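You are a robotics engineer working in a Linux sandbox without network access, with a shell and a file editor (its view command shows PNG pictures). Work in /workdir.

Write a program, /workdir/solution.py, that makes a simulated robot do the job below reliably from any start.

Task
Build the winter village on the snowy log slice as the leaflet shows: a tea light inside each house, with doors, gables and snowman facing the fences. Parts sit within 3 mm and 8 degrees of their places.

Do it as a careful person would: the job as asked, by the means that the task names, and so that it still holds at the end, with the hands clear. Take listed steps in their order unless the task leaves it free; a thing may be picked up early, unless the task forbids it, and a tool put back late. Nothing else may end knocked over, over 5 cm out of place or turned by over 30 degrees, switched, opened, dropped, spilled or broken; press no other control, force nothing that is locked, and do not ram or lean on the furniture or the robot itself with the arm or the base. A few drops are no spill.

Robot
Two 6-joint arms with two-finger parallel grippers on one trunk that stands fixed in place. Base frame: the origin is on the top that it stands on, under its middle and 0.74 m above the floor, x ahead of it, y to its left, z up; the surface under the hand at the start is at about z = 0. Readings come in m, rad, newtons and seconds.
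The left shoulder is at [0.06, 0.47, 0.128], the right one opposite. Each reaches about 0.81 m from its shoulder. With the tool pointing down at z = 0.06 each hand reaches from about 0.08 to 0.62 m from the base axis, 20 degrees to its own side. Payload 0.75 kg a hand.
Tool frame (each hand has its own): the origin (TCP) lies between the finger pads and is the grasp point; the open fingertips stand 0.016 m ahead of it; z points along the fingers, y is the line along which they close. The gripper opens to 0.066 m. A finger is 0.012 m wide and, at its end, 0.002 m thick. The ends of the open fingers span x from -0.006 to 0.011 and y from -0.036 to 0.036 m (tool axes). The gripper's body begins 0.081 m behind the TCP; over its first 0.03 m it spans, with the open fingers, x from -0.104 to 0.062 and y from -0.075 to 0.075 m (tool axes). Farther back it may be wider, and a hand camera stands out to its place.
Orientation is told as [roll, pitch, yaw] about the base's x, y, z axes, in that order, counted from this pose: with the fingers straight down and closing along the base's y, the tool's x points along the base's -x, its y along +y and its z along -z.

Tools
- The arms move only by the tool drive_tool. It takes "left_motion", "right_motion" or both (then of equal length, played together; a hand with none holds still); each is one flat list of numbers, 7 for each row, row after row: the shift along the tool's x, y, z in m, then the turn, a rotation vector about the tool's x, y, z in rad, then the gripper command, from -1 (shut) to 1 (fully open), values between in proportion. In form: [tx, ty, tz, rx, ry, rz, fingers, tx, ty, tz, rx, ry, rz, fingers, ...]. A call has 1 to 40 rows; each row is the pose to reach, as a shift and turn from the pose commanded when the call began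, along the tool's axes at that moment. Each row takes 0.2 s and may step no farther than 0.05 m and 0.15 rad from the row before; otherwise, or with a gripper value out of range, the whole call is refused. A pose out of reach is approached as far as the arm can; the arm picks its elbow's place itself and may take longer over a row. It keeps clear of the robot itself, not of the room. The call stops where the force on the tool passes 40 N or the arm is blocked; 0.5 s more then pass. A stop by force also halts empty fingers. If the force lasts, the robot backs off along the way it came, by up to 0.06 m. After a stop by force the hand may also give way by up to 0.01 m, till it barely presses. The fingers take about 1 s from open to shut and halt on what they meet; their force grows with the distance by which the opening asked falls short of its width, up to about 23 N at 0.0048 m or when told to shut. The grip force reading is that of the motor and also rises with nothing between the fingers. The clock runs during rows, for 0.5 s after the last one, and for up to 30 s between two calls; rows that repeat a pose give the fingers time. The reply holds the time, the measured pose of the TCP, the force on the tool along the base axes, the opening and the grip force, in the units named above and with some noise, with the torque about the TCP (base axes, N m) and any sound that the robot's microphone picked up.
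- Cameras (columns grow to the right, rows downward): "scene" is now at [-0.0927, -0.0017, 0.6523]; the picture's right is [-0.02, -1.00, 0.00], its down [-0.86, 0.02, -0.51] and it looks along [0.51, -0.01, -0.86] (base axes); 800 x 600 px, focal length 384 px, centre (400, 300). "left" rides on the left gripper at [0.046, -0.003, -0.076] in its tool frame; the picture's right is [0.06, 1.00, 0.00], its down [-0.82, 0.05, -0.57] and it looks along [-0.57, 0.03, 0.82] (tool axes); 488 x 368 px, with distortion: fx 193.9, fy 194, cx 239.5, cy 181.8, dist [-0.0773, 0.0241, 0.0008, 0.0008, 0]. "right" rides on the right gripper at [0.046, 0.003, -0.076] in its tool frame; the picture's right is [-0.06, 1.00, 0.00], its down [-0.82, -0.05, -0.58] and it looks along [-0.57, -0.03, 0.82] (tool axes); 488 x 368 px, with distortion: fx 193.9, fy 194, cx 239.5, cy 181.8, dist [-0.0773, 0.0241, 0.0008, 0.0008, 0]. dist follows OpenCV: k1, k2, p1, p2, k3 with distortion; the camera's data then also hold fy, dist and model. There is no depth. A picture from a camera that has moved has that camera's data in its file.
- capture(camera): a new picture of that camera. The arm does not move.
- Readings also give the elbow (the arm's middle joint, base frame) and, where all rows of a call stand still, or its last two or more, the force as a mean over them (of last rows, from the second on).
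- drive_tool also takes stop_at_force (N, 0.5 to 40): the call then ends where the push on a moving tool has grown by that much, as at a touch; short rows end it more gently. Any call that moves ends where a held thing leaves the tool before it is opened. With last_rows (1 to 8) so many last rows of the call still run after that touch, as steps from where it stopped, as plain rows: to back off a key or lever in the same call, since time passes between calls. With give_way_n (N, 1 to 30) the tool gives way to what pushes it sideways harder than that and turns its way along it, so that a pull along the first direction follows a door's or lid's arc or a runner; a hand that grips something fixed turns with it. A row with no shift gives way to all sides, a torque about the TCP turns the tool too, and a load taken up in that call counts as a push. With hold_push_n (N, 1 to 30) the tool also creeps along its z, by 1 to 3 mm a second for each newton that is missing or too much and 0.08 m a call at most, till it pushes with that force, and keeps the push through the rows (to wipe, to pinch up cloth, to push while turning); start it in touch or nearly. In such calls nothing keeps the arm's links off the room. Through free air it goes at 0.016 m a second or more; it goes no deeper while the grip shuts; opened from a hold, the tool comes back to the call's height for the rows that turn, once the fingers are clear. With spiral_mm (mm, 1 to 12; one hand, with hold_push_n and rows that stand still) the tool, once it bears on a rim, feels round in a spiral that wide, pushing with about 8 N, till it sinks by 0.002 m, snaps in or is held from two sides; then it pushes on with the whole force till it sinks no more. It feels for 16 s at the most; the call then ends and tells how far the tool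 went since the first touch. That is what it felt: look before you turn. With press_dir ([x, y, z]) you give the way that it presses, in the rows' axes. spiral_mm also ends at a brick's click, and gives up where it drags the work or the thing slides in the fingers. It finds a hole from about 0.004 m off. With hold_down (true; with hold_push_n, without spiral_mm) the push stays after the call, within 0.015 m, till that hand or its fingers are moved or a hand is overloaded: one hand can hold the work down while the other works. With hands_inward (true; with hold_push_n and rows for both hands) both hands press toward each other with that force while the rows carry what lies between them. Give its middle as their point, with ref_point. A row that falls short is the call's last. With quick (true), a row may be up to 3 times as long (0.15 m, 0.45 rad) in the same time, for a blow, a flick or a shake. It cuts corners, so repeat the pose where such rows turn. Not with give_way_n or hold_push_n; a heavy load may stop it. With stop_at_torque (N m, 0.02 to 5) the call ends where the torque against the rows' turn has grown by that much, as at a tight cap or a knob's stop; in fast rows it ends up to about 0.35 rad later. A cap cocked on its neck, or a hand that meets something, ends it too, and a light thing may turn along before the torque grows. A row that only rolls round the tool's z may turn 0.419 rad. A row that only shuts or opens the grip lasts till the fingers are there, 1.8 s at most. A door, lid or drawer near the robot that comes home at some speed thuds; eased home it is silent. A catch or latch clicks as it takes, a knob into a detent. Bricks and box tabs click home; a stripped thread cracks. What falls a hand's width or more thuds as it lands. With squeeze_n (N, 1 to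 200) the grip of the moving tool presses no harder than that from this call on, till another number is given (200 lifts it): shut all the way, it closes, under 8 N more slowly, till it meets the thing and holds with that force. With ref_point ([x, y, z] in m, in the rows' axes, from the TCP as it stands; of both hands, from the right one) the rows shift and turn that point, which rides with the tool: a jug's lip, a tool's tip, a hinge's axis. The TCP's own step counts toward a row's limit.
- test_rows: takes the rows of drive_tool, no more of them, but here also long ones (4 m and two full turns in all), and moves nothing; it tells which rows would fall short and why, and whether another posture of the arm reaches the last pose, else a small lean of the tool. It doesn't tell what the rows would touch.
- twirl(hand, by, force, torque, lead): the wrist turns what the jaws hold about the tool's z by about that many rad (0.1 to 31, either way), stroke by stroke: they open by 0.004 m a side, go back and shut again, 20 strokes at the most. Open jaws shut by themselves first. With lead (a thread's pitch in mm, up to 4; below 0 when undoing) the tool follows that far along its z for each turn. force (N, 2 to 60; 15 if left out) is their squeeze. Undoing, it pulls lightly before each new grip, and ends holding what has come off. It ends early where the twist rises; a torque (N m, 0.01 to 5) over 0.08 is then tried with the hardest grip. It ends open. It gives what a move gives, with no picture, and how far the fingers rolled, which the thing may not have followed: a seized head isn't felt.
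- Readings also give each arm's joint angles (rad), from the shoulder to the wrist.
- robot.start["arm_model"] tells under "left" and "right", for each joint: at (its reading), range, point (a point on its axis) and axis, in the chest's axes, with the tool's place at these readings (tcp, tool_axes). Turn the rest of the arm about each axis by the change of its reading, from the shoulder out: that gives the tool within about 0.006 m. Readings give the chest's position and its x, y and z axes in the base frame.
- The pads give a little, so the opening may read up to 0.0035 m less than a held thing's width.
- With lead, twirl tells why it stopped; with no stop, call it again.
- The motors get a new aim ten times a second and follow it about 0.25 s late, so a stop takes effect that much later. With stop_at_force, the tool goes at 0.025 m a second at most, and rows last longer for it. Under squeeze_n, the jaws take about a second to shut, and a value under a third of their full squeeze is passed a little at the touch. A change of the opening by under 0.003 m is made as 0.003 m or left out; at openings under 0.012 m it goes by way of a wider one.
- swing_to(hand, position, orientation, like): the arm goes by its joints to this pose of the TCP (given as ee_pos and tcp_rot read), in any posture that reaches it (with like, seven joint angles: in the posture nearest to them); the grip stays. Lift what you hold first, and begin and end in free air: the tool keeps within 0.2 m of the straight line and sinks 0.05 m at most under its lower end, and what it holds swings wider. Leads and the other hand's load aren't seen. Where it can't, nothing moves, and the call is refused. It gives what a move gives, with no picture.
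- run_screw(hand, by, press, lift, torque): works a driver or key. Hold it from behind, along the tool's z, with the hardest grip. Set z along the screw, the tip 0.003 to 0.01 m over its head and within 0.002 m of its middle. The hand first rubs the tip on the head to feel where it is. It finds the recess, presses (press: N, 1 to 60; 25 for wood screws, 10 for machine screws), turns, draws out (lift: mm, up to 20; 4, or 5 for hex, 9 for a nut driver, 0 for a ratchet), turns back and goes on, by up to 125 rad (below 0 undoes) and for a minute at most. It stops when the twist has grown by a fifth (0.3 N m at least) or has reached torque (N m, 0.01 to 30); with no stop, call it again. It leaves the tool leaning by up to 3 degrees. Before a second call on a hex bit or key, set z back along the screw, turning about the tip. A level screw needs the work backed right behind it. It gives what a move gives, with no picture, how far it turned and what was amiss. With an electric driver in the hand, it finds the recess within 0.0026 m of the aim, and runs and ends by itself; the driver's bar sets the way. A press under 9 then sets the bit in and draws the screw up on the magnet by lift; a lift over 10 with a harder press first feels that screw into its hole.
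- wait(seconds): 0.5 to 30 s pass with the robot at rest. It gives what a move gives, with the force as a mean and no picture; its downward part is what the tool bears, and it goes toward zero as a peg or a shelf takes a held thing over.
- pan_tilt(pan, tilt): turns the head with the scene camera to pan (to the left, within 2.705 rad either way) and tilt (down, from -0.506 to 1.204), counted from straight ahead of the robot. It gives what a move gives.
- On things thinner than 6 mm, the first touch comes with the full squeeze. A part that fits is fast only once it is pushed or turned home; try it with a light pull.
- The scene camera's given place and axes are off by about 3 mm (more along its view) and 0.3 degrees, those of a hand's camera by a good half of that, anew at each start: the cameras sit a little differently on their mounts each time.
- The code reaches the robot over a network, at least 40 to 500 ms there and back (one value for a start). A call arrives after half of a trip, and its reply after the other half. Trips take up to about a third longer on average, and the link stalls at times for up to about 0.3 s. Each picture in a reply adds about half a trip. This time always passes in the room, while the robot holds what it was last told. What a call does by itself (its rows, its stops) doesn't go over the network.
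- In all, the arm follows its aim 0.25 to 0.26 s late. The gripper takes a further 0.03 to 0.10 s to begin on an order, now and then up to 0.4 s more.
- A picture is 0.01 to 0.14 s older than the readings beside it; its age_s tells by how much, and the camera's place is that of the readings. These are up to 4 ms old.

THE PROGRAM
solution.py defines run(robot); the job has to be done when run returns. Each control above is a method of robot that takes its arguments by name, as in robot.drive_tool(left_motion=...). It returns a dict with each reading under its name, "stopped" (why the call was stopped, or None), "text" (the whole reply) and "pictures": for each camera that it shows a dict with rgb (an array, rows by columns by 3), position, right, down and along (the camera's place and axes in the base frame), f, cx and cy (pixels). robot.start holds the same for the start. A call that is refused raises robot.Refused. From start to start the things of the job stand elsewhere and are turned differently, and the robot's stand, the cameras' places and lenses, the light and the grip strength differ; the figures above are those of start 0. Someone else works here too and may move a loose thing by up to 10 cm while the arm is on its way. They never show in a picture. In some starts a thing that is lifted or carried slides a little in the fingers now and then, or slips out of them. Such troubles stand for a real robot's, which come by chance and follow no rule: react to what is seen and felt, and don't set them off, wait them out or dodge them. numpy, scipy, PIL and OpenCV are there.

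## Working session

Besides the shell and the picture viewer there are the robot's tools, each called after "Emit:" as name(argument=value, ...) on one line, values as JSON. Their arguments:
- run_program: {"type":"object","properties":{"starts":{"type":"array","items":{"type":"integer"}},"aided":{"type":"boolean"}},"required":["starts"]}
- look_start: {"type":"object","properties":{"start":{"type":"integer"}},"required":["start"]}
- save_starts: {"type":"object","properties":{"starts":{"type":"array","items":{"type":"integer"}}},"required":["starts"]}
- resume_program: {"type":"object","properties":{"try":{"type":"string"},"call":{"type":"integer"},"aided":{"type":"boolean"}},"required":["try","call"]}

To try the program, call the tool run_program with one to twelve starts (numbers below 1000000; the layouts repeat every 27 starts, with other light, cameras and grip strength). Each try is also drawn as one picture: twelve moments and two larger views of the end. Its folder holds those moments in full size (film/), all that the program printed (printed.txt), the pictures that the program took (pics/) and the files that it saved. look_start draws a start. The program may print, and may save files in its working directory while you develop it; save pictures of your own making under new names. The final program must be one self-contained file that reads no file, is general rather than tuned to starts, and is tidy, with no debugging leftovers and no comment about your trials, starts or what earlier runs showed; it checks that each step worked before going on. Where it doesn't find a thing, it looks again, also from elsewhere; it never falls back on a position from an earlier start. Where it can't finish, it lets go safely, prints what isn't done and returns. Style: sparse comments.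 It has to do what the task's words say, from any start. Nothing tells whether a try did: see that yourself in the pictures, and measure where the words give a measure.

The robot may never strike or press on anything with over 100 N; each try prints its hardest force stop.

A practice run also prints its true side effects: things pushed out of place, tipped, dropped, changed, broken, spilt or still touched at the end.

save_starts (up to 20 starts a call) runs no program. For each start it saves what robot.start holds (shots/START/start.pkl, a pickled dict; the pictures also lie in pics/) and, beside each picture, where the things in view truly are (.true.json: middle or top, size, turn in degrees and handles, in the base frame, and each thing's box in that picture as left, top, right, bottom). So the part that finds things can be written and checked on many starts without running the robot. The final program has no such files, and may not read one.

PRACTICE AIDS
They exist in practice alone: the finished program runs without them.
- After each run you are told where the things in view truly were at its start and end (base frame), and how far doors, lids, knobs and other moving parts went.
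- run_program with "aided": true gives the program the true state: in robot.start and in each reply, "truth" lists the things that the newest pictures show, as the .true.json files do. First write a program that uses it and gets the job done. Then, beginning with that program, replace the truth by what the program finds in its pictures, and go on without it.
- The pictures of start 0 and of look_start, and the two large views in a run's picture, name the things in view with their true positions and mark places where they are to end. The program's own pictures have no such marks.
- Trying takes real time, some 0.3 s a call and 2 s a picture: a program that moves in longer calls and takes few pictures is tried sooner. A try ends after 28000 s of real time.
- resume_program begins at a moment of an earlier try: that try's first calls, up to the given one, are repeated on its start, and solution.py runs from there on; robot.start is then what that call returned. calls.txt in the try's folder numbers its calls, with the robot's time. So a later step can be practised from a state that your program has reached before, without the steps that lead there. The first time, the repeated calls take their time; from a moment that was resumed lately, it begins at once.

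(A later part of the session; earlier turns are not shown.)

```bash
cd /workdir && cat src/a_geom.py src/b_models.py
```

```text
"""Builds the winter village on the log slice. Lengths are in mm, angles in rad."""
import itertools
from collections import Counter
from contextlib import suppress
from functools import cached_property

import cv2
import numpy as np
from scipy.optimize import least_squares
from scipy.spatial import cKDTree
from scipy.spatial.transform import Rotation

DEG = np.pi / 180
X, Y, Z = np.eye(3)
RANDOM = np.random.default_rng(0)


# ---------------------------------------------------------------- rigid motions

def pose(R=np.eye(3), p=(0, 0, 0)):
    R, p = np.asarray(R, float), np.asarray(p, float)
    T = np.zeros(np.broadcast_shapes(R.shape[:-2], p.shape[:-1]) + (4, 4))
    T[..., :3, :3], T[..., :3, 3], T[..., 3, 3] = R, p, 1
    return T


def rot(v):
    v = np.asarray(v, float)
    return Rotation.from_rotvec(v.reshape(-1, 3)).as_matrix().reshape(v.shape + (3,))


def turn(axis, angle):
    return pose(rot(np.multiply.outer(angle, axis)))


def shift(p):
    return pose(p=p)


def inv(T):
    R = np.swapaxes(T[..., :3, :3], -1, -2)
    return pose(R, -(R @ T[..., :3, 3:])[..., 0])


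def apply(T, P):
    return P @ np.swapaxes(T[..., :3, :3], -1, -2) + T[..., None, :3, 3]


def point(T, p):
    return T[..., :3, :3] @ p + T[..., :3, 3]


def from_twist(v):
    return pose(rot(v[..., 3:]), v[..., :3])


def twist(T):
    return np.r_[T[:3, 3], Rotation.from_matrix(T[:3, :3]).as_rotvec()]


def rigid(T):
    """The same pose, rid of rounding errors."""
    return from_twist(twist(T))


def offset(A, B, at):
    """How a point of frame A has to shift, and the frame to turn, to get to B."""
    R = B[..., :3, :3] @ np.swapaxes(A[..., :3, :3], -1, -2)
    return np.concatenate([point(B, at) - point(A, at), Rotation.from_matrix(R).as_rotvec()], -1)


def norm(v):
    return np.linalg.norm(v, axis=-1)


def unit(v):
    return v / np.maximum(norm(v), 1e-9)[..., None]


def spread(*s):
    """Standard deviations of a twist: three in mm, three in degrees."""
    return np.r_[s[:3], np.multiply(s[3:], DEG)]


def tilt_of(T):
    return np.arccos(np.clip(T[..., 2, 2], -1, 1))


def yaw_of(T):
    return np.arctan2(T[..., 1, 0] - T[..., 0, 1], T[..., 0, 0] + T[..., 1, 1])


def facing(direction):
    """The least turn that takes z to this direction."""
    return turn(unit(np.cross(Z, direction) + 1e-8 * X), np.arccos(np.clip(direction[2], -1, 1)))


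def circle(n):
    a = np.arange(n) * 2 * np.pi / n
    return np.c_[np.cos(a), np.sin(a)]


# ---------------------------------------------------------------- shapes

(BOARD, TABLE, WHITE, CREAM, SNOW, RED, BLUE, YELLOW, BLACK, BARK, RUST, WOOD, HOLE, FIR, TEAL, GREEN, ORANGE, DARK,
 OTHER) = range(19)

# In log units: brightness, red over blue and green over both; their spreads; the slopes between them.
PALETTE = np.float32([
    [4.8, -.112, -.004, .28, .034, .014, -.06, -.012, 0], [4.7, .162, -.011, .42, .048, .015, -.05, -.02, 0],
    [5.45, .012, .003, .38, .044, .014, -.046, -.013, .07], [5.1, .092, .02, .42, .04, .014, -.054, -.007, .1],
    [5.8, .005, -.004, .26, .04, .015, -.05, -.018, 0], [4.35, .78, -.345, .42, .19, .046, -.155, .013, -.37],
    [4.5, -.55, -.012, .42, .19, .028, .06, .007, -.04], [5.1, .52, .125, .4, .15, .036, -.11, .014, .25],
    [4, 0, -.01, .32, .08, .02, 0, 0, 0], [4.2, .235, -.034, .32, .085, .018, .1, 0, -.03],
    [4.6, .49, -.036, .3, .075, .016, -.09, 0, .066], [5.05, .41, .023, .42, .13, .021, -.077, 0, .077],
    [5.25, .31, .03, .38, .08, .015, .066, .01, .138], [4.2, -.039, .144, .42, .05, .056, 0, -.022, -.14],
    [4.3, -.33, .225, .5, .13, .03, -.1, -.025, -.457], [4.7, -.39, .3, .35, .1, .025, -.2, -.033, -.44],
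    [5, .7, 0, .38, .2, .04, 0, 0, 0], [4, .22, .04, .3, .13, .08, 0, .04, -.2], [4.6, 0, 0, 1, .4, .2, 0, 0, 0]])
BOARD_RGB, BRISTLES = np.array([100, 107, 115]), (FIR, TEAL)
TELLING = np.float32([{YELLOW: 2.5, BLACK: .5}.get(material, 1) for material in range(len(PALETTE))])
SCATTER = np.arange(1, 301)[:, None] * [.7548777, .5698403] % 1
DIRECTIONS = (turn(Z, np.arange(140) * 2.399963) @ turn(Y, np.arccos(np.linspace(.993, -.993, 140))))[:, :3, 2]


def cast(quads, rays):
    """Depth and index of the nearest face on each ray from the origin."""
    normal = np.cross(quads[:, 2] - quads[:, 0], quads[:, 3] - quads[:, 1])
    offset = (normal * quads[:, 0]).sum(1)
    front = np.flatnonzero(offset < 0)
    if not len(front) or not len(rays):
        return np.full(len(rays), np.inf), np.zeros(len(rays), int)
    q, rays = quads[front], rays.astype(np.float32)
    sides = np.cross(q, np.roll(q, -1, 1)).astype(np.float32)
    near = rays @ (normal[front] / offset[front, None]).astype(np.float32).T
    for k in range(4):
        near *= rays @ sides[:, k].T <= 0
    best = near.argmax(1)
    near = near[np.arange(len(rays)), best]
    return np.where(near > 0, 1 / np.maximum(near, 1e-9), np.inf), front[best]


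class Mesh:
    """Quads with their material and, for painted marks, the material beneath."""

    def __init__(self, *groups, trust=1.):
        self.trust = trust
        faces = [f for g in groups for f in g]
        self.quads = np.array([f[0] for f in faces], float)
        self.material = np.array([f[1] for f in faces])
        self.beneath = np.array([f[2] for f in faces])
        self.corners = np.unique(self.quads.reshape(-1, 3).round(2), axis=0)
        self.centre = (self.corners.min(0) + self.corners.max(0)) / 2
        self.radius = norm(self.corners - self.centre).max()
        self.normal = unit(np.cross(self.quads[:, 2] - self.quads[:, 0], self.quads[:, 3] - self.quads[:, 1]))
        self.solid = self.quads[self.beneath < 0]

    @cached_property
    def edges(self):
        """Directed edges: their ends, their face, the face across them and whether they show face-on."""
        owner = {}
        for f, quad in enumerate(self.quads.round(2).tolist()):
            for a, b in zip(quad, quad[1:] + quad[:1]):
                if a != b:
                    owner[tuple(a), tuple(b)] = f
        face = np.array(list(owner.values()))
        twin = np.array([owner.get((b, a), -1) for a, b in owner])
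        crease = ((self.normal[face] * self.normal[twin]).sum(1) < .7) & ~np.isin(self.material[face], BRISTLES)
        sharp = (twin < 0) | (face < twin) & (crease | (self.material[face] != self.material[twin]))
        return np.array(list(owner)), face, twin, sharp

    @cached_property
    def skin(self):
        """Points all over the surface, some 3 mm apart."""
        points = []
        for a, b, c, d in self.solid:
            u = np.linspace(0, 1, 2 + int(max(norm(b - a), norm(c - d)) / 2.5))[:, None, None]
            v = np.linspace(0, 1, 2 + int(max(norm(d - a), norm(c - b)) / 2.5))[:, None]
            points.append(((1 - v) * (a + u * (b - a)) + v * (d + u * (c - d))).reshape(-1, 3))
        return thinned(np.concatenate([self.corners] + points), 2)

    @cached_property
    def looks(self):
        """From each of the directions: evenly spread points that show, their materials and the area in view."""
        points, materials, areas = [], [], []
        for direction in DIRECTIONS:
            eye = shift(self.centre + 900 * direction) @ facing(-direction)
            quads = apply(inv(eye), self.quads)
            flat_view = (quads[..., :2] / quads[..., 2:]).reshape(-1, 2)
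            rays = level(flat_view.min(0) + SCATTER * np.ptp(flat_view, axis=0), 1)
            depth, face = cast(quads, rays)
            hit = np.resize(np.flatnonzero(depth < np.inf), 72)
            points.append(apply(eye, rays[hit] * depth[hit, None]))
            materials.append(self.material[face[hit]])
            areas.append((depth < np.inf).mean() * np.ptp(flat_view, axis=0).prod() * 900 ** 2)
        return np.float32(points), np.array(materials), np.array(areas)


def thinned(points, cell):
    return points[np.unique(np.floor(points / cell), axis=0, return_index=True)[1]]


def moved(faces, T):
    return [(apply(T, np.array(q, float)), m, b) for q, m, b in faces]


def around(faces, quarters):
    return [f for k in quarters for f in moved(faces, turn(Z, k * np.pi / 2))]


def skinned(rings, materials):
    """Faces between successive anticlockwise rings."""
    return [(np.array([a[i - 1], a[i], b[i], b[i - 1]]), m, -1)
            for a, b, m in zip(rings, rings[1:], materials) for i in range(len(a))]


def flat(ring, material, beneath=-1):
    return [([ring[0], ring[i], ring[i + 1], ring[min(i + 2, len(ring) - 1)]], material, beneath)
            for i in range(1, len(ring) - 1, 2)]


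def level(outline, z):
    return np.c_[outline, np.full(len(outline), z)]


SQUARE = np.array([[1., 1], [-1, 1], [-1, -1], [1, -1]])
ROUND = circle(20) * 1.008
OVAL = circle(12) * 1.02
OBLONG = circle(24)[1::2] * 1.02 + np.repeat([(0, 1), (0, -1)], 6, 0)


def loft(outline, material, *profile):
    """A body whose outline is scaled along (size, height[, material from there on]) steps."""
    materials = list(itertools.accumulate(profile, lambda m, p: p[2] if len(p) > 2 else m, initial=material))[1:]
    rings = [level(outline * p[0], p[1]) for p in profile]
    faces = skinned(rings, materials)
    if (rings[0] != rings[-1]).any():
        faces += flat(rings[0][::-1], material) + flat(rings[-1], materials[-1])
    return faces


def block(material, x, y, z, top=None):
    outline = SQUARE * np.r_[np.diff(x), np.diff(y)] / 2 + [np.mean(x), np.mean(y)]
    return loft(outline, material, (1, z[0]), (1, z[1], material if top is None else top))


def upright(outline, x):
    """An anticlockwise (y, z) outline on the plane at x."""
    return np.c_[np.full(len(outline), x), outline]


def plate(outline, half, material, face=None):
    rings = [upright(outline, -half), upright(outline, half)]
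    face = material if face is None else face
    return skinned(rings, [material]) + flat(rings[0][::-1], face) + flat(rings[1], face)


def mark(outline, size, at, x, material, beneath):
    return flat(upright(outline * size + at, x + .05), material, beneath)


def ball(radius, height, angles):
    return [(radius * np.cos(a * DEG), height + radius * np.sin(a * DEG)) for a in angles]


def house_mesh(colour):
    def windows(y):
        return [f for s in (-y, y) for f in mark(OVAL if colour == CREAM else SQUARE, (5.2, 5.8), (s, 27.7), 24, YELLOW, colour)]
    return Mesh(loft(SQUARE, colour, (21, 0), (24, 0), (24, 46), (21, 46), (21, 0)), around(windows(9.6), (0, 1, 3)),
                around(windows(15.4) + mark(SQUARE, (6.5, 13), (0, 16), 24, DARK, colour), [2]))


def roof_mesh(colour):
    slab = plate(np.array([[27.8, 6], [29.3, 7.8], [0, 39.5], [0, 36.3]]), 25.5, WHITE)
    del slab[3]
    return Mesh(loft(SQUARE, WOOD, (20.4, 0), (20.4, 6)), plate(np.array([[-27.5, 6], [27.5, 6], [0, 36]]), 25, WHITE, colour),
                around(slab + mark(OVAL, (5, 5), (0, 17), 25, YELLOW, colour), (0, 2)))


def fir_mesh(colour, *profile):
    return Mesh(loft(ROUND, WOOD, (8, 0), (8, 20)), loft(OVAL, colour, *profile), trust=.5)


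# Distance from the snowman's axis, height and heading of its eyes and buttons, and of two points in its nose.
COAL = ((9.5, 43.2, -19), (9.5, 43.2, 19), (12.1, 25.5, 0), (12.6, 20.4, 0), (11.6, 16.7, 0))
CARROT = ((10.3, 39.8, 0), (12.3, 39.8, 0))


def snowman_mesh():
    nose = moved(loft(circle(6), ORANGE, (1.3, 8.5), (.4, 13.8)), shift(39.8 * Z) @ turn(Y, -np.pi / 2))
    return Mesh(nose, loft(ROUND, WHITE, (9.85, 0), *ball(13, 21.8, (-41, -12, 12, 34, 50)), (8.2, 32.6, RED), (9.6, 33.1),
                           (9.6, 34.1), (8, 34.6, WHITE), *ball(9.8, 42.3, (-15, 5)), (9.3, 45.3, BLACK), (9.6, 45.4),
                           (9.6, 47.2), (6.3, 47.3), (6.3, 56)))


def fence_mesh():
    picket = loft(SQUARE, RUST, ((2, 3), 10.5), ((2, 3), 31), ((2, .1), 34))[:-2]
    picket = [(q, WOOD if np.cross(q[2] - q[0], q[3] - q[1])[2] > 1 else m, b) for q, m, b in picket]
    return Mesh(block(RUST, (-2, 2), (-28, 28), (0, 10.5)), *[moved(picket, shift(y * Y)) for y in range(-25, 26, 10)],
                *[block(RUST, (-.9, .9), (y - 3, y + 3), z) for z in ((14.5, 17.5), (24.8, 27.5)) for y in range(-20, 21, 10)])


MESHES = {
    'tea light': Mesh(loft(ROUND, WHITE, (17.5, 0), (17.5, 18), (15.5, 20)),
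                      loft(OVAL, YELLOW, (2, 22), (3.7, 26), (3.4, 30), (1, 36))),
    'red house': house_mesh(RED), 'white house': house_mesh(CREAM), 'blue house': house_mesh(BLUE),
    'red roof': roof_mesh(RED), 'white roof': roof_mesh(CREAM), 'blue roof': roof_mesh(BLUE),
    'tower': Mesh(loft(SQUARE, CREAM, (13, 0), (13, 84.2)), loft(SQUARE, WOOD, (5, 84.2), (5, 92)),
                  around(mark(OVAL, 7.1, (0, 72.7), 13, BLUE, CREAM)
                         + mark(OBLONG, 4, (0, 48.4), 13, YELLOW, CREAM), range(4))),
    'spire': Mesh(loft(SQUARE, DARK, (14.5, 0), (14.5, 12, GREEN), (8, 22), (.8, 52.5)),
                  loft(OVAL, YELLOW, *ball(2.4, 55, (-70, -25, 25, 70)))),
    'green fir': fir_mesh(FIR, (12.6, 21), (18.5, 26.5), (11.5, 54.5), (2.3, 82.5)),
    'teal fir': fir_mesh(TEAL, (12.2, 21), (14, 27), (8.7, 43.5), (2, 60)),
    'lamp': Mesh(loft(OVAL, BLACK, (7, 0), (7, 12), (2, 20), (2, 50), (5.5, 52, YELLOW), (7.8, 66.4, BLACK), (8.7, 66.5),
                      (.5, 74))),
    'snowman': snowman_mesh(), 'fence': fence_mesh(),
}

# The slice's frame is at the middle of its top; x points away from the fences.
SLICE_SIZE, SLICE_HEIGHT, CHAMFER, BOARD_HEIGHT, RACK_HEIGHT = np.array([110, 155]), 30, 1.6, 12, 20
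RECESSES = {
    'red': ((20, 88), SQUARE * 24.6), 'white': ((60, 12), SQUARE * 24.6), 'blue': ((18, -94), SQUARE * 24.6),
    'tower': ((68, -42), SQUARE * 13.5), 'back': ((76, 68), ROUND * 8.5), 'left': ((-36, 112), ROUND * 8.5),
    'right': ((-42, -108), ROUND * 8.5), 'lamp': ((-16, -30), ROUND * 7.5), 'snowman': ((-20, 22), ROUND * 10.5),
    'left slot': ((-72, 48), SQUARE * (2.55, 28.6)), 'right slot': ((-72, -48), SQUARE * (2.55, 28.6)),
}
SNOW_LINE = circle(36) * SLICE_SIZE * (.97 + .022 * circle(36)[:, :1])
SLICE = Mesh(loft(circle(36) * SLICE_SIZE + [2, 0], BARK, (1, -SLICE_HEIGHT), (1, -CHAMFER, WOOD)),
             flat(level(SNOW_LINE, 0), SNOW, WOOD), trust=.03)
HOLES = Mesh(*[flat(level(outline + at, .05 - CHAMFER), HOLE, SNOW) for at, outline in RECESSES.values()])

# The board's frame is on the table, under the middle of the slice's place.
BOARD_POSE, BOARD_X, BOARD_Y = shift([330, 0, 0]), (-170, 150), (-400, 400)
RACKS = (((-132, -108), (-383, -217)), ((-28, 8), (-288, -188)), ((-38, -2), (187, 223)), ((-28, 8), (257, 293)))
BOARD_POINTS = level(np.mgrid[-160:145:10, -390:395:10].reshape(2, -1).T, BOARD_HEIGHT)
BOARD_POINTS = apply(BOARD_POSE, BOARD_POINTS[norm(BOARD_POINTS[:, :2] / (SLICE_SIZE + 20)) > 1])
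BOARD_MESH = Mesh(block(WOOD, BOARD_X, BOARD_Y, (0, BOARD_HEIGHT), BOARD), *[block(WOOD, *r, (BOARD_HEIGHT, RACK_HEIGHT)) for r in RACKS], trust=.5)

# The leaflet's frame is on the table, at the middle of its foot; it stands somewhere along the board's far edge.
LEAFLET_POSE, LEAFLET_LEAN = BOARD_POSE @ shift(173 * X), turn(Y, 30 * DEG)
LEAFLET = Mesh(moved(block(WHITE, (0, 3), (-215, 215), (0, 304)), LEAFLET_LEAN), block(WHITE, (3, 180), (-212, 212), (0, 3)), trust=0)
# Middle and half size of what overhangs the table: the leaflet's sheet, and the window from its sill up.
SHEET, WINDOW = (LEAFLET_LEAN @ shift([4, 0, 152]), (8, 216, 154)), (shift([680, 330, 556]), (42, 460, 400))
TABLE_MESH = Mesh(block(TABLE, (-430, 350), (-640, 630), (-5, 0)), trust=0)
ARM_BASES = Mesh(*[moved(loft(OVAL, OTHER, (104, 0), (104, 22), (80, 23), (80, 95), (60, 100), (60, 200)), shift([60, y, 0]))
                   for y in (-470, 470)], loft(OVAL, OTHER, (48, 0), (48, 20), (26, 25), (26, 300)))

# The hand, in the tool's frame; PAD is the middle of the finger pads.
FINGER = Mesh(skinned([np.array([[x1, y1, z], [x0, y1, z], [x0, 0, z], [x1, 0, z]]) for z, x0, x1, y1 in (
    (-81, -25, 21, 24), (-56, -33, 31, 24), (-40, -28, 22, 23), (-20, -18, 14, 17), (0, -9, 11, 9), (16.5, -2, 8, 2))],
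    [OTHER] * 5))
HAND = Mesh(block(OTHER, (-38, 25), (-75, 75), (-110, -81)), block(OTHER, (30, 62), (-22, 22), (-110, -70)),
            block(OTHER, (-115, -30), (-27, 27), (-145, -95)), block(OTHER, (-38, 38), (-38, 38), (-230, -110)))
FINGER_POINTS = np.r_[thinned(FINGER.skin[FINGER.skin[:, 2] > -10], 4), thinned(FINGER.skin, 9), FINGER.corners]
FINGER_TIP = FINGER.corners[FINGER.corners[:, 2] > 16]
HAND_POINTS = np.r_[thinned(HAND.skin, 18), HAND.corners]
PAD, OPEN = np.array([3, 0, 10.5]), 66


def both(finger, width):
    one = finger + np.multiply.outer(width, Y / 2)[..., None, :]
    return np.concatenate([one, one * [1, -1, 1]], np.ndim(width))
```

```bash
cd /workdir && cat src/c_vision.py
```

```text
# ---------------------------------------------------------------- pictures

class View:
    """A picture without its lens distortion, and the camera's pose."""

    def __init__(self, picture, T, blockers=()):
        self.T, self.f, self.mid = T, picture['f'], np.array([picture['cx'], picture['cy']])
        self.rgb = np.ascontiguousarray(picture['rgb'])
        self.size = np.array(self.rgb.shape[1::-1])
        if picture.get('dist') is not None:
            given, plain = (np.array([[self.f, 0, self.mid[0]], [0, fy, self.mid[1]], [0, 0, 1]])
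                            for fy in (picture['fy'], self.f))
            maps = cv2.initUndistortRectifyMap(given, np.array(picture['dist']), None, plain, tuple(self.size), cv2.CV_32FC1)
            self.rgb = cv2.remap(self.rgb, *maps, cv2.INTER_CUBIC)
        self.grey = self.rgb.astype(np.float32)
        self.free = np.zeros(self.rgb.shape[:2], np.uint8)
        self.free[3:-3, 3:-3] = 1
        self.colours = None
        for quads in blockers:
            self.block(quads)

    @cached_property
    def smooth(self):
        """The picture without the bristles and snow specks of the firs."""
        return cv2.medianBlur(cv2.medianBlur(self.rgb, 7), 7).astype(np.float32)

    @cached_property
    def detail(self):
        light = np.log(self.grey.sum(2) + 60)
        return cv2.GaussianBlur(light, (0, 0), .8) - cv2.GaussianBlur(light, (0, 0), 2)

    def resembles(self, other, quads):
        """Whether another picture has the same fine detail where these faces are."""
        at = cv2.erode(np.uint8(self.cover(quads)), np.ones((5, 5))) & self.free > 0
        return self.detail[at] @ other.detail[at] > .45 * norm(self.detail[at]) * norm(other.detail[at])

    def pixels(self, P):
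        """Where points in the camera's frame lie in the picture."""
        return P[..., :2] * (self.f / np.maximum(P[..., 2:], 3)) + self.mid

    def rays(self, uv):
        return np.c_[(uv - self.mid) / self.f, np.ones(len(uv))]

    def index(self, uv):
        ij = np.clip(uv + .5, 0, self.size - 1).astype(np.int32)
        return ij[..., 1] * self.size[0] + ij[..., 0]

    def shows(self, P):
        P = apply(inv(self.T), P)
        return (self.free.ravel()[self.index(self.pixels(P))] > 0) & (P[..., 2] > 10)

    def cover(self, quads, grow=0):
        mask = np.zeros_like(self.free)
        quads = apply(inv(self.T), quads)
        for q in np.clip(self.pixels(quads[quads[..., 2].max(1) > 3]), -2e4, 2e4):
            cv2.fillConvexPoly(mask, (q * 8).astype(np.int32), 1, shift=3)
        return cv2.dilate(mask, np.ones((2 * grow + 1,) * 2, np.uint8)) > 0

    def block(self, quads):
        self.free[self.cover(quads, 3)] = 0

    def board_colours(self):
        """The colours seen where the board should be, relative to its own."""
        P = apply(inv(self.T), BOARD_POINTS[self.shows(BOARD_POINTS)])
        samples = self.grey.reshape(-1, 3)[self.index(self.pixels(P))]
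        return samples[(samples[:, 1] > 25) & (samples[:, 1] < 215)] / BOARD_RGB

    def classify(self, tint):
        """How well each pixel suits each material, with the board as the measure of the light."""
        pixels, samples = self.grey.reshape(-1, 3), self.board_colours()
        samples = samples[norm(unit(samples) - tint) < .04]
        gain = tint * np.median(norm(samples if len(samples) > 8 else pixels[::50] / BOARD_RGB))
        r, g, b = np.log(cv2.GaussianBlur(self.grey, (0, 0), .6).reshape(-1, 3) / gain.astype(np.float32) + 20).T
        shade = np.where(pixels[:, 1] > 245, 5.7, (r + g + b) / 3), r - b, g - (r + b) / 2
        odds = []
        for row in PALETTE:
            light, warm, green = (feature - mean for feature, mean in zip(shade, row))
            far = (light / row[3]) ** 2 + ((warm - row[6] * light) / row[4]) ** 2
            far = 1 + (far + ((green - row[7] * light - row[8] * warm) / row[5]) ** 2) / 5
            odds.append(row[3:6].prod() ** -.6 / (far * far * far))
        self.colours = np.minimum(400 * np.array(odds) / np.max(odds, 0), 255).astype(np.uint8)
        self.reset()

    def reset(self):
        self.known = self.colours[[BOARD, TABLE]].max(0)
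        self.depth = np.where(self.free.ravel(), 5000, -5000).astype(np.int16)

    def suits(self, material, at):
        return self.colours[material, at] * np.float32(1 / 255)

    def trace(self, mesh, T, at):
        """The depth and the face of a body at these pixels."""
        return cast(apply(inv(self.T) @ T, mesh.quads), self.rays(np.c_[at % self.size[0], at // self.size[0]]))

    def explain(self, mesh, T):
        """Marks the pixels that this body accounts for, and what it hides."""
        at = np.flatnonzero(self.cover(apply(T, mesh.quads), 1))
        for part in np.array_split(at, 1 + len(at) // 8000):
            self.depth[part] = np.minimum(self.depth[part], self.trace(mesh, T, part)[0])
        self.known[at] = np.maximum(self.known[at], self.colours[:, at][np.unique(mesh.material)].max(0))

    def question(self, area):
        """White on white shows only by its edges: in this area, only what stray edges enclose is not accounted for."""
        self.known = np.maximum(self.known, self.colours[WHITE] * area.ravel())
        area = cv2.erode(self.free * area, np.ones((5, 5)))
        sharp = cv2.morphologyEx(self.detail, cv2.MORPH_GRADIENT, np.ones((3, 3))) > .015
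        stray = cv2.Canny(cv2.GaussianBlur(self.rgb, (0, 0), 1), 20, 40, L2gradient=True) * sharp * area
        for operation, size in ((cv2.MORPH_CLOSE, 41), (cv2.MORPH_OPEN, 5)):
            stray = cv2.morphologyEx(stray, operation, cv2.getStructuringElement(cv2.MORPH_ELLIPSE, (size, size)))
        self.known[(stray * area).ravel() > 0] //= 3


def tint_of(views):
    """A camera's colour cast, from the commonest colour on the board."""
    samples = unit(np.concatenate([view.board_colours() for view in views] + [np.ones((1, 3))]))
    tint = np.median(samples, 0)
    for _ in range(4):
        far = norm(samples - tint)
        tint = unit(np.median(samples[far <= max(.04, np.median(far))], 0))
    return tint


def faces_before(view, bodies, rays):
    """The solid faces, in the camera's frame, of those bodies that may lie on the rays."""
    axis = unit(unit(rays).mean(0))
    cone = np.arccos(np.clip(unit(rays) @ axis, -1, 1)).max()
    faces = [np.zeros((0, 4, 3))]
    for mesh, T in bodies:
        T = inv(view.T) @ T
        centre = point(T, mesh.centre)
        if np.arccos(unit(centre) @ axis * .999999) < cone + np.arcsin(min(1, mesh.radius / norm(centre))) * 1.05:
            faces.append(apply(T, mesh.solid))
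    return np.concatenate(faces)


def outline_of(mesh, T, step):
    """Points (camera frame) on the edges that face the camera, their direction, span and the materials beside them."""
    ends, face, twin, sharp = mesh.edges
    eye = inv(T)[:3, 3]
    facing = (mesh.normal * unit(eye - mesh.quads[:, 0])).sum(1)
    rim = (facing[twin] <= 0) | (twin < 0)
    drawn = (facing[face] > np.where(twin < 0, .15, 0)) & (rim | sharp & (facing[face] > .08) & (facing[twin] > .08))
    face, twin, rim = face[drawn], twin[drawn], rim[drawn]
    a, b = np.moveaxis(apply(T, ends[drawn]), 1, 0)
    length = norm(unit(a) - unit(b)) / step
    count = np.ceil(length).astype(int)
    i = np.repeat(np.arange(len(a)), count)
    u = (np.arange(len(i)) - np.repeat(np.cumsum(count) - count, count) + .5) / count[i]
    outer = np.where(rim, mesh.beneath[face], mesh.material[twin])
    return a[i] + u[:, None] * (b - a)[i], (b - a)[i], mesh.trust * length[i] / count[i], mesh.material[face][i], outer[i]


class Contour:
    """The visible edges of bodies in a view, and the picture's edges that lie near each of their points."""

    def __init__(self, view, bodies, others, reach):
        camera = inv(view.T)
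        found = [outline_of(mesh, camera @ T, (3 if mesh.radius < 100 else 5) / view.f) for mesh, T in bodies]
        P, along, span, inner, outer = (np.concatenate(a) for a in zip(*found))
        keep = np.flatnonzero((view.free.ravel()[view.index(view.pixels(P))] > 0) & (P[:, 2] > 10))
        if len(keep):
            rays = P[keep] / P[keep, 2:]
            keep = keep[cast(faces_before(view, bodies + others, rays), rays)[0] > P[keep, 2] - 1.5]
        self.view, self.P, self.span = view, P[keep], span[keep]
        self.inner, self.outer = inner[keep], outer[keep]
        self.uv = view.pixels(self.P)
        tangent = unit(view.pixels(self.P + .01 * unit(along[keep])) - self.uv)
        self.normal = tangent @ [[0, 1], [-1, 0]]
        self.world = apply(view.T, self.P)
        if len(keep):
            self.scan(tangent, int(np.ceil(reach)))

    def scan(self, tangent, reach):
        view = self.view
        s = np.arange(-reach - 2, reach + 2.1, .5)
        lines = self.uv[:, None] + s[:, None] * self.normal[:, None]
        beside, bristly = np.float32([lines + k * tangent[:, None] for k in (-1, 0, 1)]), np.isin(self.inner, BRISTLES)
        left, mid, right = samples = np.array([cv2.remap(view.grey, at, None, cv2.INTER_CUBIC) for at in beside])
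        if bristly.any():
            samples[:, bristly] = [cv2.remap(view.smooth, at[bristly], None, cv2.INTER_CUBIC) for at in beside]
        profile = (left + mid + right) / 3
        blinded = (profile[:, abs(s) < 2, 1].min(1) > 245) & np.isin(self.inner, (WHITE, CREAM))
        self.span[blinded] *= .2
        across = norm(profile[:, 2:] - profile[:, :-2])
        slant = norm(right - left)[:, 1:-1] / 2
        before, peak, after = across[:, 2:-4], across[:, 3:-3], across[:, 4:-2]
        at = view.index(lines)
        free = view.free.ravel()[at]
        is_peak = (peak >= before) & (peak > after) & (free[:, 2:-6] & free[:, 6:-2] > 0)
        self.offset = s[4:-4] + .25 * (before - after) / np.minimum(before - 2 * peak + after, -1e-6) * is_peak
        # Bright faces glare over their edges.
        near, far = profile[:, 2:-6, 1], profile[:, 6:-2, 1]
        self.offset += .3 * (far - near) / (far + near + 1) + .15 * np.sign(far - near) * (np.maximum(far, near) > 250)
        floor = 3 + .025 * norm(profile[:, 4:-4])
        self.strength = is_peak * peak ** 2 / (peak ** 2 + floor ** 2 + 4 * slant[:, 3:-3] ** 2)
        if view.colours is not None:
            inner, outer = (view.suits(m[:, None], at) for m in (self.inner, self.outer))
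            a, b = np.s_[:, 1:-7], np.s_[:, 7:-1]
            fits = np.where((self.inner == self.outer)[:, None], .6 * np.minimum(inner[a], inner[b]),
                            np.maximum(inner[a] * (1 - .7 * inner[b]), (self.outer >= 0)[:, None] * outer[b] * (1 - .7 * outer[a])))
            self.strength *= .2 + .8 * fits

    def errors(self, M, width):
        """After the motion M: the points, how far the matching edges lie from them, and how well they match."""
        world = apply(M, self.world)
        P = apply(inv(self.view.T), world)
        gap = self.offset - ((self.view.pixels(P) - self.uv) * self.normal).sum(1)[:, None]
        weight = self.strength ** 2 * np.exp(-.5 * (gap / width) ** 2)
        total = weight.sum(1)
        slope = np.c_[self.normal, -(self.normal * P[:, :2]).sum(1) / P[:, 2]] * (self.view.f / P[:, 2:])
        return world, slope @ self.view.T[:3, :3].T, (weight * gap).sum(1) / (total + 1e-9), total / (total + .06)


def refine(bodies, views, sigma, frame=None, others=(), widths=(5, 2.5, 1.3, .8), start=np.eye(4)):
    """Moves rigidly joined bodies onto the pictures' edges; sigma tells how far they may be off, in a frame.
    Returns the motion and what the pictures tell about it."""
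    frame = shift(point(bodies[0][1], bodies[0][0].centre)) if frame is None else rigid(frame)
    M, seen = start, np.zeros((6, 6))
    for width in widths:
        contours = [Contour(v, [(mesh, M @ T) for mesh, T in bodies], list(others), 2.2 * width) for v in views]
        base = inv(M)
        for _ in range(4):
            seen, pull = np.zeros((6, 6)), np.zeros(6)
            for c in contours:
                if len(c.P):
                    world, slope, gap, weight = c.errors(M @ base, width)
                    slope = slope @ frame[:3, :3]
                    J = np.c_[slope, np.cross(apply(inv(frame), world), slope)]
                    weight = weight * c.span / (.3 + width ** 2)
                    seen += J.T @ (J * weight[:, None])
                    pull += J.T @ (gap * weight)
            step = np.linalg.solve(seen + np.diag(sigma ** -2), pull - twist(inv(frame) @ M @ frame) / sigma ** 2)
            M = rigid(frame @ from_twist(step) @ inv(frame) @ M)
    return M, seen


def climb(score, sigma, rounds=6, count=300):
    """The best-scoring twist, found by sampling ever closer around the good ones."""
    mean, best = np.zeros(len(sigma)), np.zeros(len(sigma))
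    for _ in range(rounds):
        tried = np.r_[[best], mean + RANDOM.standard_normal((count, len(sigma))) * sigma]
        good = tried[np.argsort(-score(tried))[:count // 8]]
        mean, best, sigma = good.mean(0), good[0], .25 * sigma + .75 * good.std(0)
    return best


def align_camera(view, bodies, sigma):
    """Corrects the view's pose by fixed bodies: by colour, then by edges. Returns what the edges tell of it."""
    rays = view.rays(np.argwhere(view.free[::10, ::10])[:, ::-1] * 10.)
    depth, face = cast(np.concatenate([apply(inv(view.T) @ T, mesh.quads) for mesh, T in bodies]), rays)
    hit = np.isfinite(depth)
    P, material = rays[hit] * depth[hit, None], np.concatenate([mesh.material for mesh, _ in bodies])[face[hit]]
    material = np.where(material == SNOW, WHITE, material)
    weight = 1 / np.sqrt(np.bincount(material)[material] + 20)

    def score(v):
        at = view.index(view.pixels(apply(from_twist(v), P)))
        return np.where(view.free.ravel()[at], view.suits(material, at), .5) @ weight

    start = view.T @ from_twist(climb(score, sigma * [.3, .3, .3, 1, 1, 1])) @ inv(view.T)
    M, seen = refine(bodies, [view], sigma, view.T, widths=(6, 4, 2.5, 1.3, .8), start=start)
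    view.T = inv(M) @ view.T
    return seen


# ---------------------------------------------------------------- finding things

def evidence(mesh, T, views, count=72):
    """For each pose, the area of the pictures that the body would newly account for."""
    points, materials, areas = mesh.looks
    gain = np.zeros(len(T))
    for view in views:
        C = np.float32(inv(view.T) @ T)
        centre = point(C, mesh.centre)
        i = np.flatnonzero((abs(view.pixels(centre) - view.mid) < .6 * view.size).all(1) & (centre[:, 2] > 30))
        look = (-(centre[i, None] @ C[i, :3, :3])[:, 0] @ DIRECTIONS.T).argmax(1)
        P = apply(C[i], points[look, :count])
        at = view.index(view.pixels(P))
        seen = view.depth[at] > P[..., 2] - 12
        weight = areas[look] * np.minimum(1, view.f * 1.6 / centre[i, 2])
        material = materials[look, :count]
        suits, known = view.suits(material, at), view.known[at] * np.float32(1 / 255)
        gain[i] += weight * (seen * TELLING[material] * (suits * (1 - known) - .5 * known * (1 - suits))).mean(1)
    return gain


def occupied(views, spots):
    """Those of the spots where most views show something that is not yet accounted for."""
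    odd, seen = np.zeros((2, len(spots)))
    for view in views:
        P = apply(inv(view.T), spots)
        at = view.index(view.pixels(P))
        shown = (view.depth[at] > P[:, 2]) & (P[:, 2] > 30)
        odd, seen = odd + shown * (view.known[at] < 128), seen + shown
    return spots[odd > .5 * seen + .2]


def varied(T, mesh, count):
    """The first of these poses that differ from one another, only a few for one place."""
    centres, upright, open_, kept = point(T, mesh.centre), T[:, 2, 2] > .9999, np.ones(len(T), bool), []
    crowd = np.zeros(len(T))
    while len(kept) < count and open_.any():
        i = open_.argmax()
        near = norm(centres - centres[i]) < 24
        crowd += near
        open_ &= (crowd < 3 + count // 12) & ~(near & (T[:, :3, 2] @ T[i, :3, 2] > .75) & (upright == upright[i]))
        kept.append(i)
    return T[kept]


def search(mesh, views, spots, ground):
    """The best poses of a body, bred from random ways to rest on the spots."""
    count, feet = 5000, thinned(mesh.corners, 10)
    lean = RANDOM.choice([0, 0, 0, 0, 20, 33, 90, 90, 103, 135, 180], count) * DEG
    spin = RANDOM.integers(0, 4, count) * np.pi / 2 + (lean < 1) * RANDOM.uniform(0, 2, count)
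    T = (shift(RANDOM.choice(spots, count) * [1, 1, -9]) @ turn(Z, RANDOM.uniform(0, 2 * np.pi, count)) @ turn(Y, lean)
         @ turn(Z, spin) @ shift(-mesh.centre * RANDOM.uniform(.3, 1.7, (count, 1))))
    for keep, step, detail in ((48, 1, 18), (36, .9, 24), (24, .7, 36), (18, .6, 36), (12, .5, 48), (11, .4, 72),
                               (9, .25, 72), (8, .15, 72), (8, 0, 72)):
        P = apply(T, feet)
        floor = np.minimum(ground.height(P), BOARD_HEIGHT + SLICE_HEIGHT)
        sunk = (floor - P[..., 2]).max(1)
        T[:, 2, 3] += sunk - np.clip(sunk, -5, np.where(floor.max(1) > BOARD_HEIGHT, 10, 2))
        order = np.argsort(-evidence(mesh, T, views, detail) * (1 + .04 * T[:, 2, 2] + .04 * (T[:, 2, 2] > .9999)))
        T = varied(T[order], mesh, keep)
        if step:
            T = np.tile(T, (max(20, 360 // keep), 1, 1))
            change = RANDOM.standard_normal((len(T), 6)) * spread(6, 6, 4, 14, 14, 30) * step
            change *= RANDOM.random(change.shape) < [.7, .7, .5, .4, .4, .6]
            change[:keep] = 0
            centre = shift(point(T, mesh.centre))
            T = centre @ from_twist(change) @ inv(centre) @ T
    return T


def likely_poses(mesh, T, view, frame, sigma):
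    """Those of many poses, strewn around T in a frame, that suit the picture's colours best."""
    changes = RANDOM.standard_normal((3000, 6)) * sigma * RANDOM.uniform(.5, 2, (3000, 1))
    poses = frame @ from_twist(changes) @ inv(frame) @ T
    return poses[np.argsort(-evidence(mesh, poses, [view]))[:8]]


def agreement(bodies, views, others=()):
    """The length of the bodies' edges that the views confirm, and the length that should show."""
    found = due = 1e-6
    for view in views:
        contour = Contour(view, bodies, list(others), 2)
        if len(contour.P):
            found, due = found + contour.span @ contour.errors(np.eye(4), .7)[3], due + contour.span.sum()
    return np.array([found, due])


def likeness(mesh, T, views):
    """For each pose, how well the pictures' colours suit the body, in log units."""
    total = np.zeros(len(T))
    for i, view in itertools.product(range(len(T)), views):
        at = np.flatnonzero(view.cover(apply(T[i], mesh.solid), 1))
        depth, face = view.trace(mesh, T[i], at)
        seen = depth < view.depth[at] + 6
        suits = view.suits(mesh.material[face[seen]], at[seen])
        total[i] += np.log(.1 + suits).sum() + .8 * seen.sum()
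    return total


def face_marks(mesh, T, views):
    """For each turn of the snowman, a count of the marks that stand out beside them, less those that should and don't."""
    marks = np.concatenate([point(turn(Z, (heading + np.array([-17, 0, 17])) * DEG), [-radius, 0, height])
                            for radius, height, heading in COAL + CARROT])
    telling, total = np.repeat([(-10, 0, 0), (14, 0, -14)], (len(COAL), len(CARROT)), 0)[:, None], 0
    for view in views:
        C = inv(view.T) @ T
        P = apply(C, marks)
        light = np.log(cv2.remap(view.grey, np.float32(view.pixels(P)), None, cv2.INTER_LINEAR) + 20)
        left, mid, right = np.moveaxis((light.reshape(len(T), -1, 3, 3) * telling).sum(-1), -1, 0)
        P = P[:, 1::3].reshape(-1, 3)
        front = cast(apply(C[0], mesh.quads[mesh.material != ORANGE]), P / P[:, 2:])[0]
        seen = (np.minimum(front, view.depth[view.index(view.pixels(P))]) > P[:, 2] - 1.5) * np.minimum(1, .7 * view.f / P[:, 2])
        total += (seen.reshape(mid.shape) * (np.tanh(np.maximum(mid - np.maximum(left, right), 0)) - .25)).sum(1)
    return total


def fitted(mesh, T, views, others, ground):
    """The pose that the edges give, upright where that suits nearly as well, and the share of edges confirmed."""
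    views = [v for v in views if v.shows(point(T, mesh.centre)[None])[0]]
    T = refine([(mesh, T)], views, spread(4, 4, 4, 8, 8, 10), others=others, widths=(3, 2, 1.3, .8))[0] @ T
    centre, skin = point(T, mesh.centre), apply(T, mesh.skin)
    heights = ground.including([body for body in others if norm(body[1][:3, 3] - centre) < 130 and body[0].radius < 100]).height(skin)
    sunk = np.mean(skin[:, 2] < heights - np.where(heights > BOARD_HEIGHT, 12, 3))
    share = np.divide(*agreement([(mesh, T)], views, others)) - sunk
    floor = ground.height(centre)
    floor = BOARD_HEIGHT if floor == RACK_HEIGHT else floor
    if abs(T[2, 2]) > .94 and abs(centre[2] - mesh.centre[2] - floor) < (18 if floor < 20 else 9):
        up = shift([*centre[:2], floor]) @ turn(Z, np.arctan2(T[1, 0], T[0, 0])) @ shift(mesh.centre * [-1, -1, 0])
        up = refine([(mesh, up)], views, spread(3, 3, .05, .02, .02, 8), others=others, widths=(2, 1.3, .8))[0] @ up
        up_share = np.divide(*agreement([(mesh, up)], views, others)) + .08 - sunk
        if up_share > share:
            return up, up_share
    return T, share


def table_spots(ground, *heights):
    spots = level(np.mgrid[70:650:5, -580:580:5].reshape(2, -1).T, 0)
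    spots[:, 2] = ground.height(spots)
    return np.concatenate([spots[spots[:, 2] < 50] + height * Z for height in heights])


def find(kinds, views, others, ground, least):
    """Poses for as many of these kinds of part as show with the least score, the clearest first."""
    spots = table_spots(ground, 8, 22, 55)
    left, others, best, found, tried = list(kinds), list(others), {}, [], 0
    while left:
        kind = max(left, key=lambda k: best[k][0] if k in best else np.inf)
        mesh = MESHES[kind]
        if kind in best and best[kind][0] <= least:
            if len(found) == tried:
                break
            best, tried = {}, len(found)
        elif kind in best and evidence(mesh, best[kind][2][None], views)[0] > .85 * best[kind][1]:
            note('score', kind, best[kind][0])
            T = best.pop(kind)[2]
            kind = max((k for k in left if k.split()[-1] == kind.split()[-1] == 'roof' or k == kind),
                       key=lambda k: likeness(MESHES[k], T[None], views)[0])
            left.remove(kind)
            found.append((kind, T))
            others.append((MESHES[kind], T))
            for view in views:
                view.explain(MESHES[kind], T)
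            continue
        spots = occupied(views, spots)
        best[kind] = 0, 0, None
        on_slice = ground.height(spots) > RACK_HEIGHT
        for T in (T for region in (~on_slice, on_slice) if region.any() for T in search(mesh, views, spots[region], ground)):
            if .36 * evidence(mesh, T[None], views)[0] > best[kind][0]:
                T, share = fitted(mesh, T, views, others, ground)
                gain = evidence(mesh, T[None], views)[0]
                best[kind] = max(best[kind], (gain * np.clip(share - .28, 0, .4), gain, T), key=lambda b: b[0])
    return found
```

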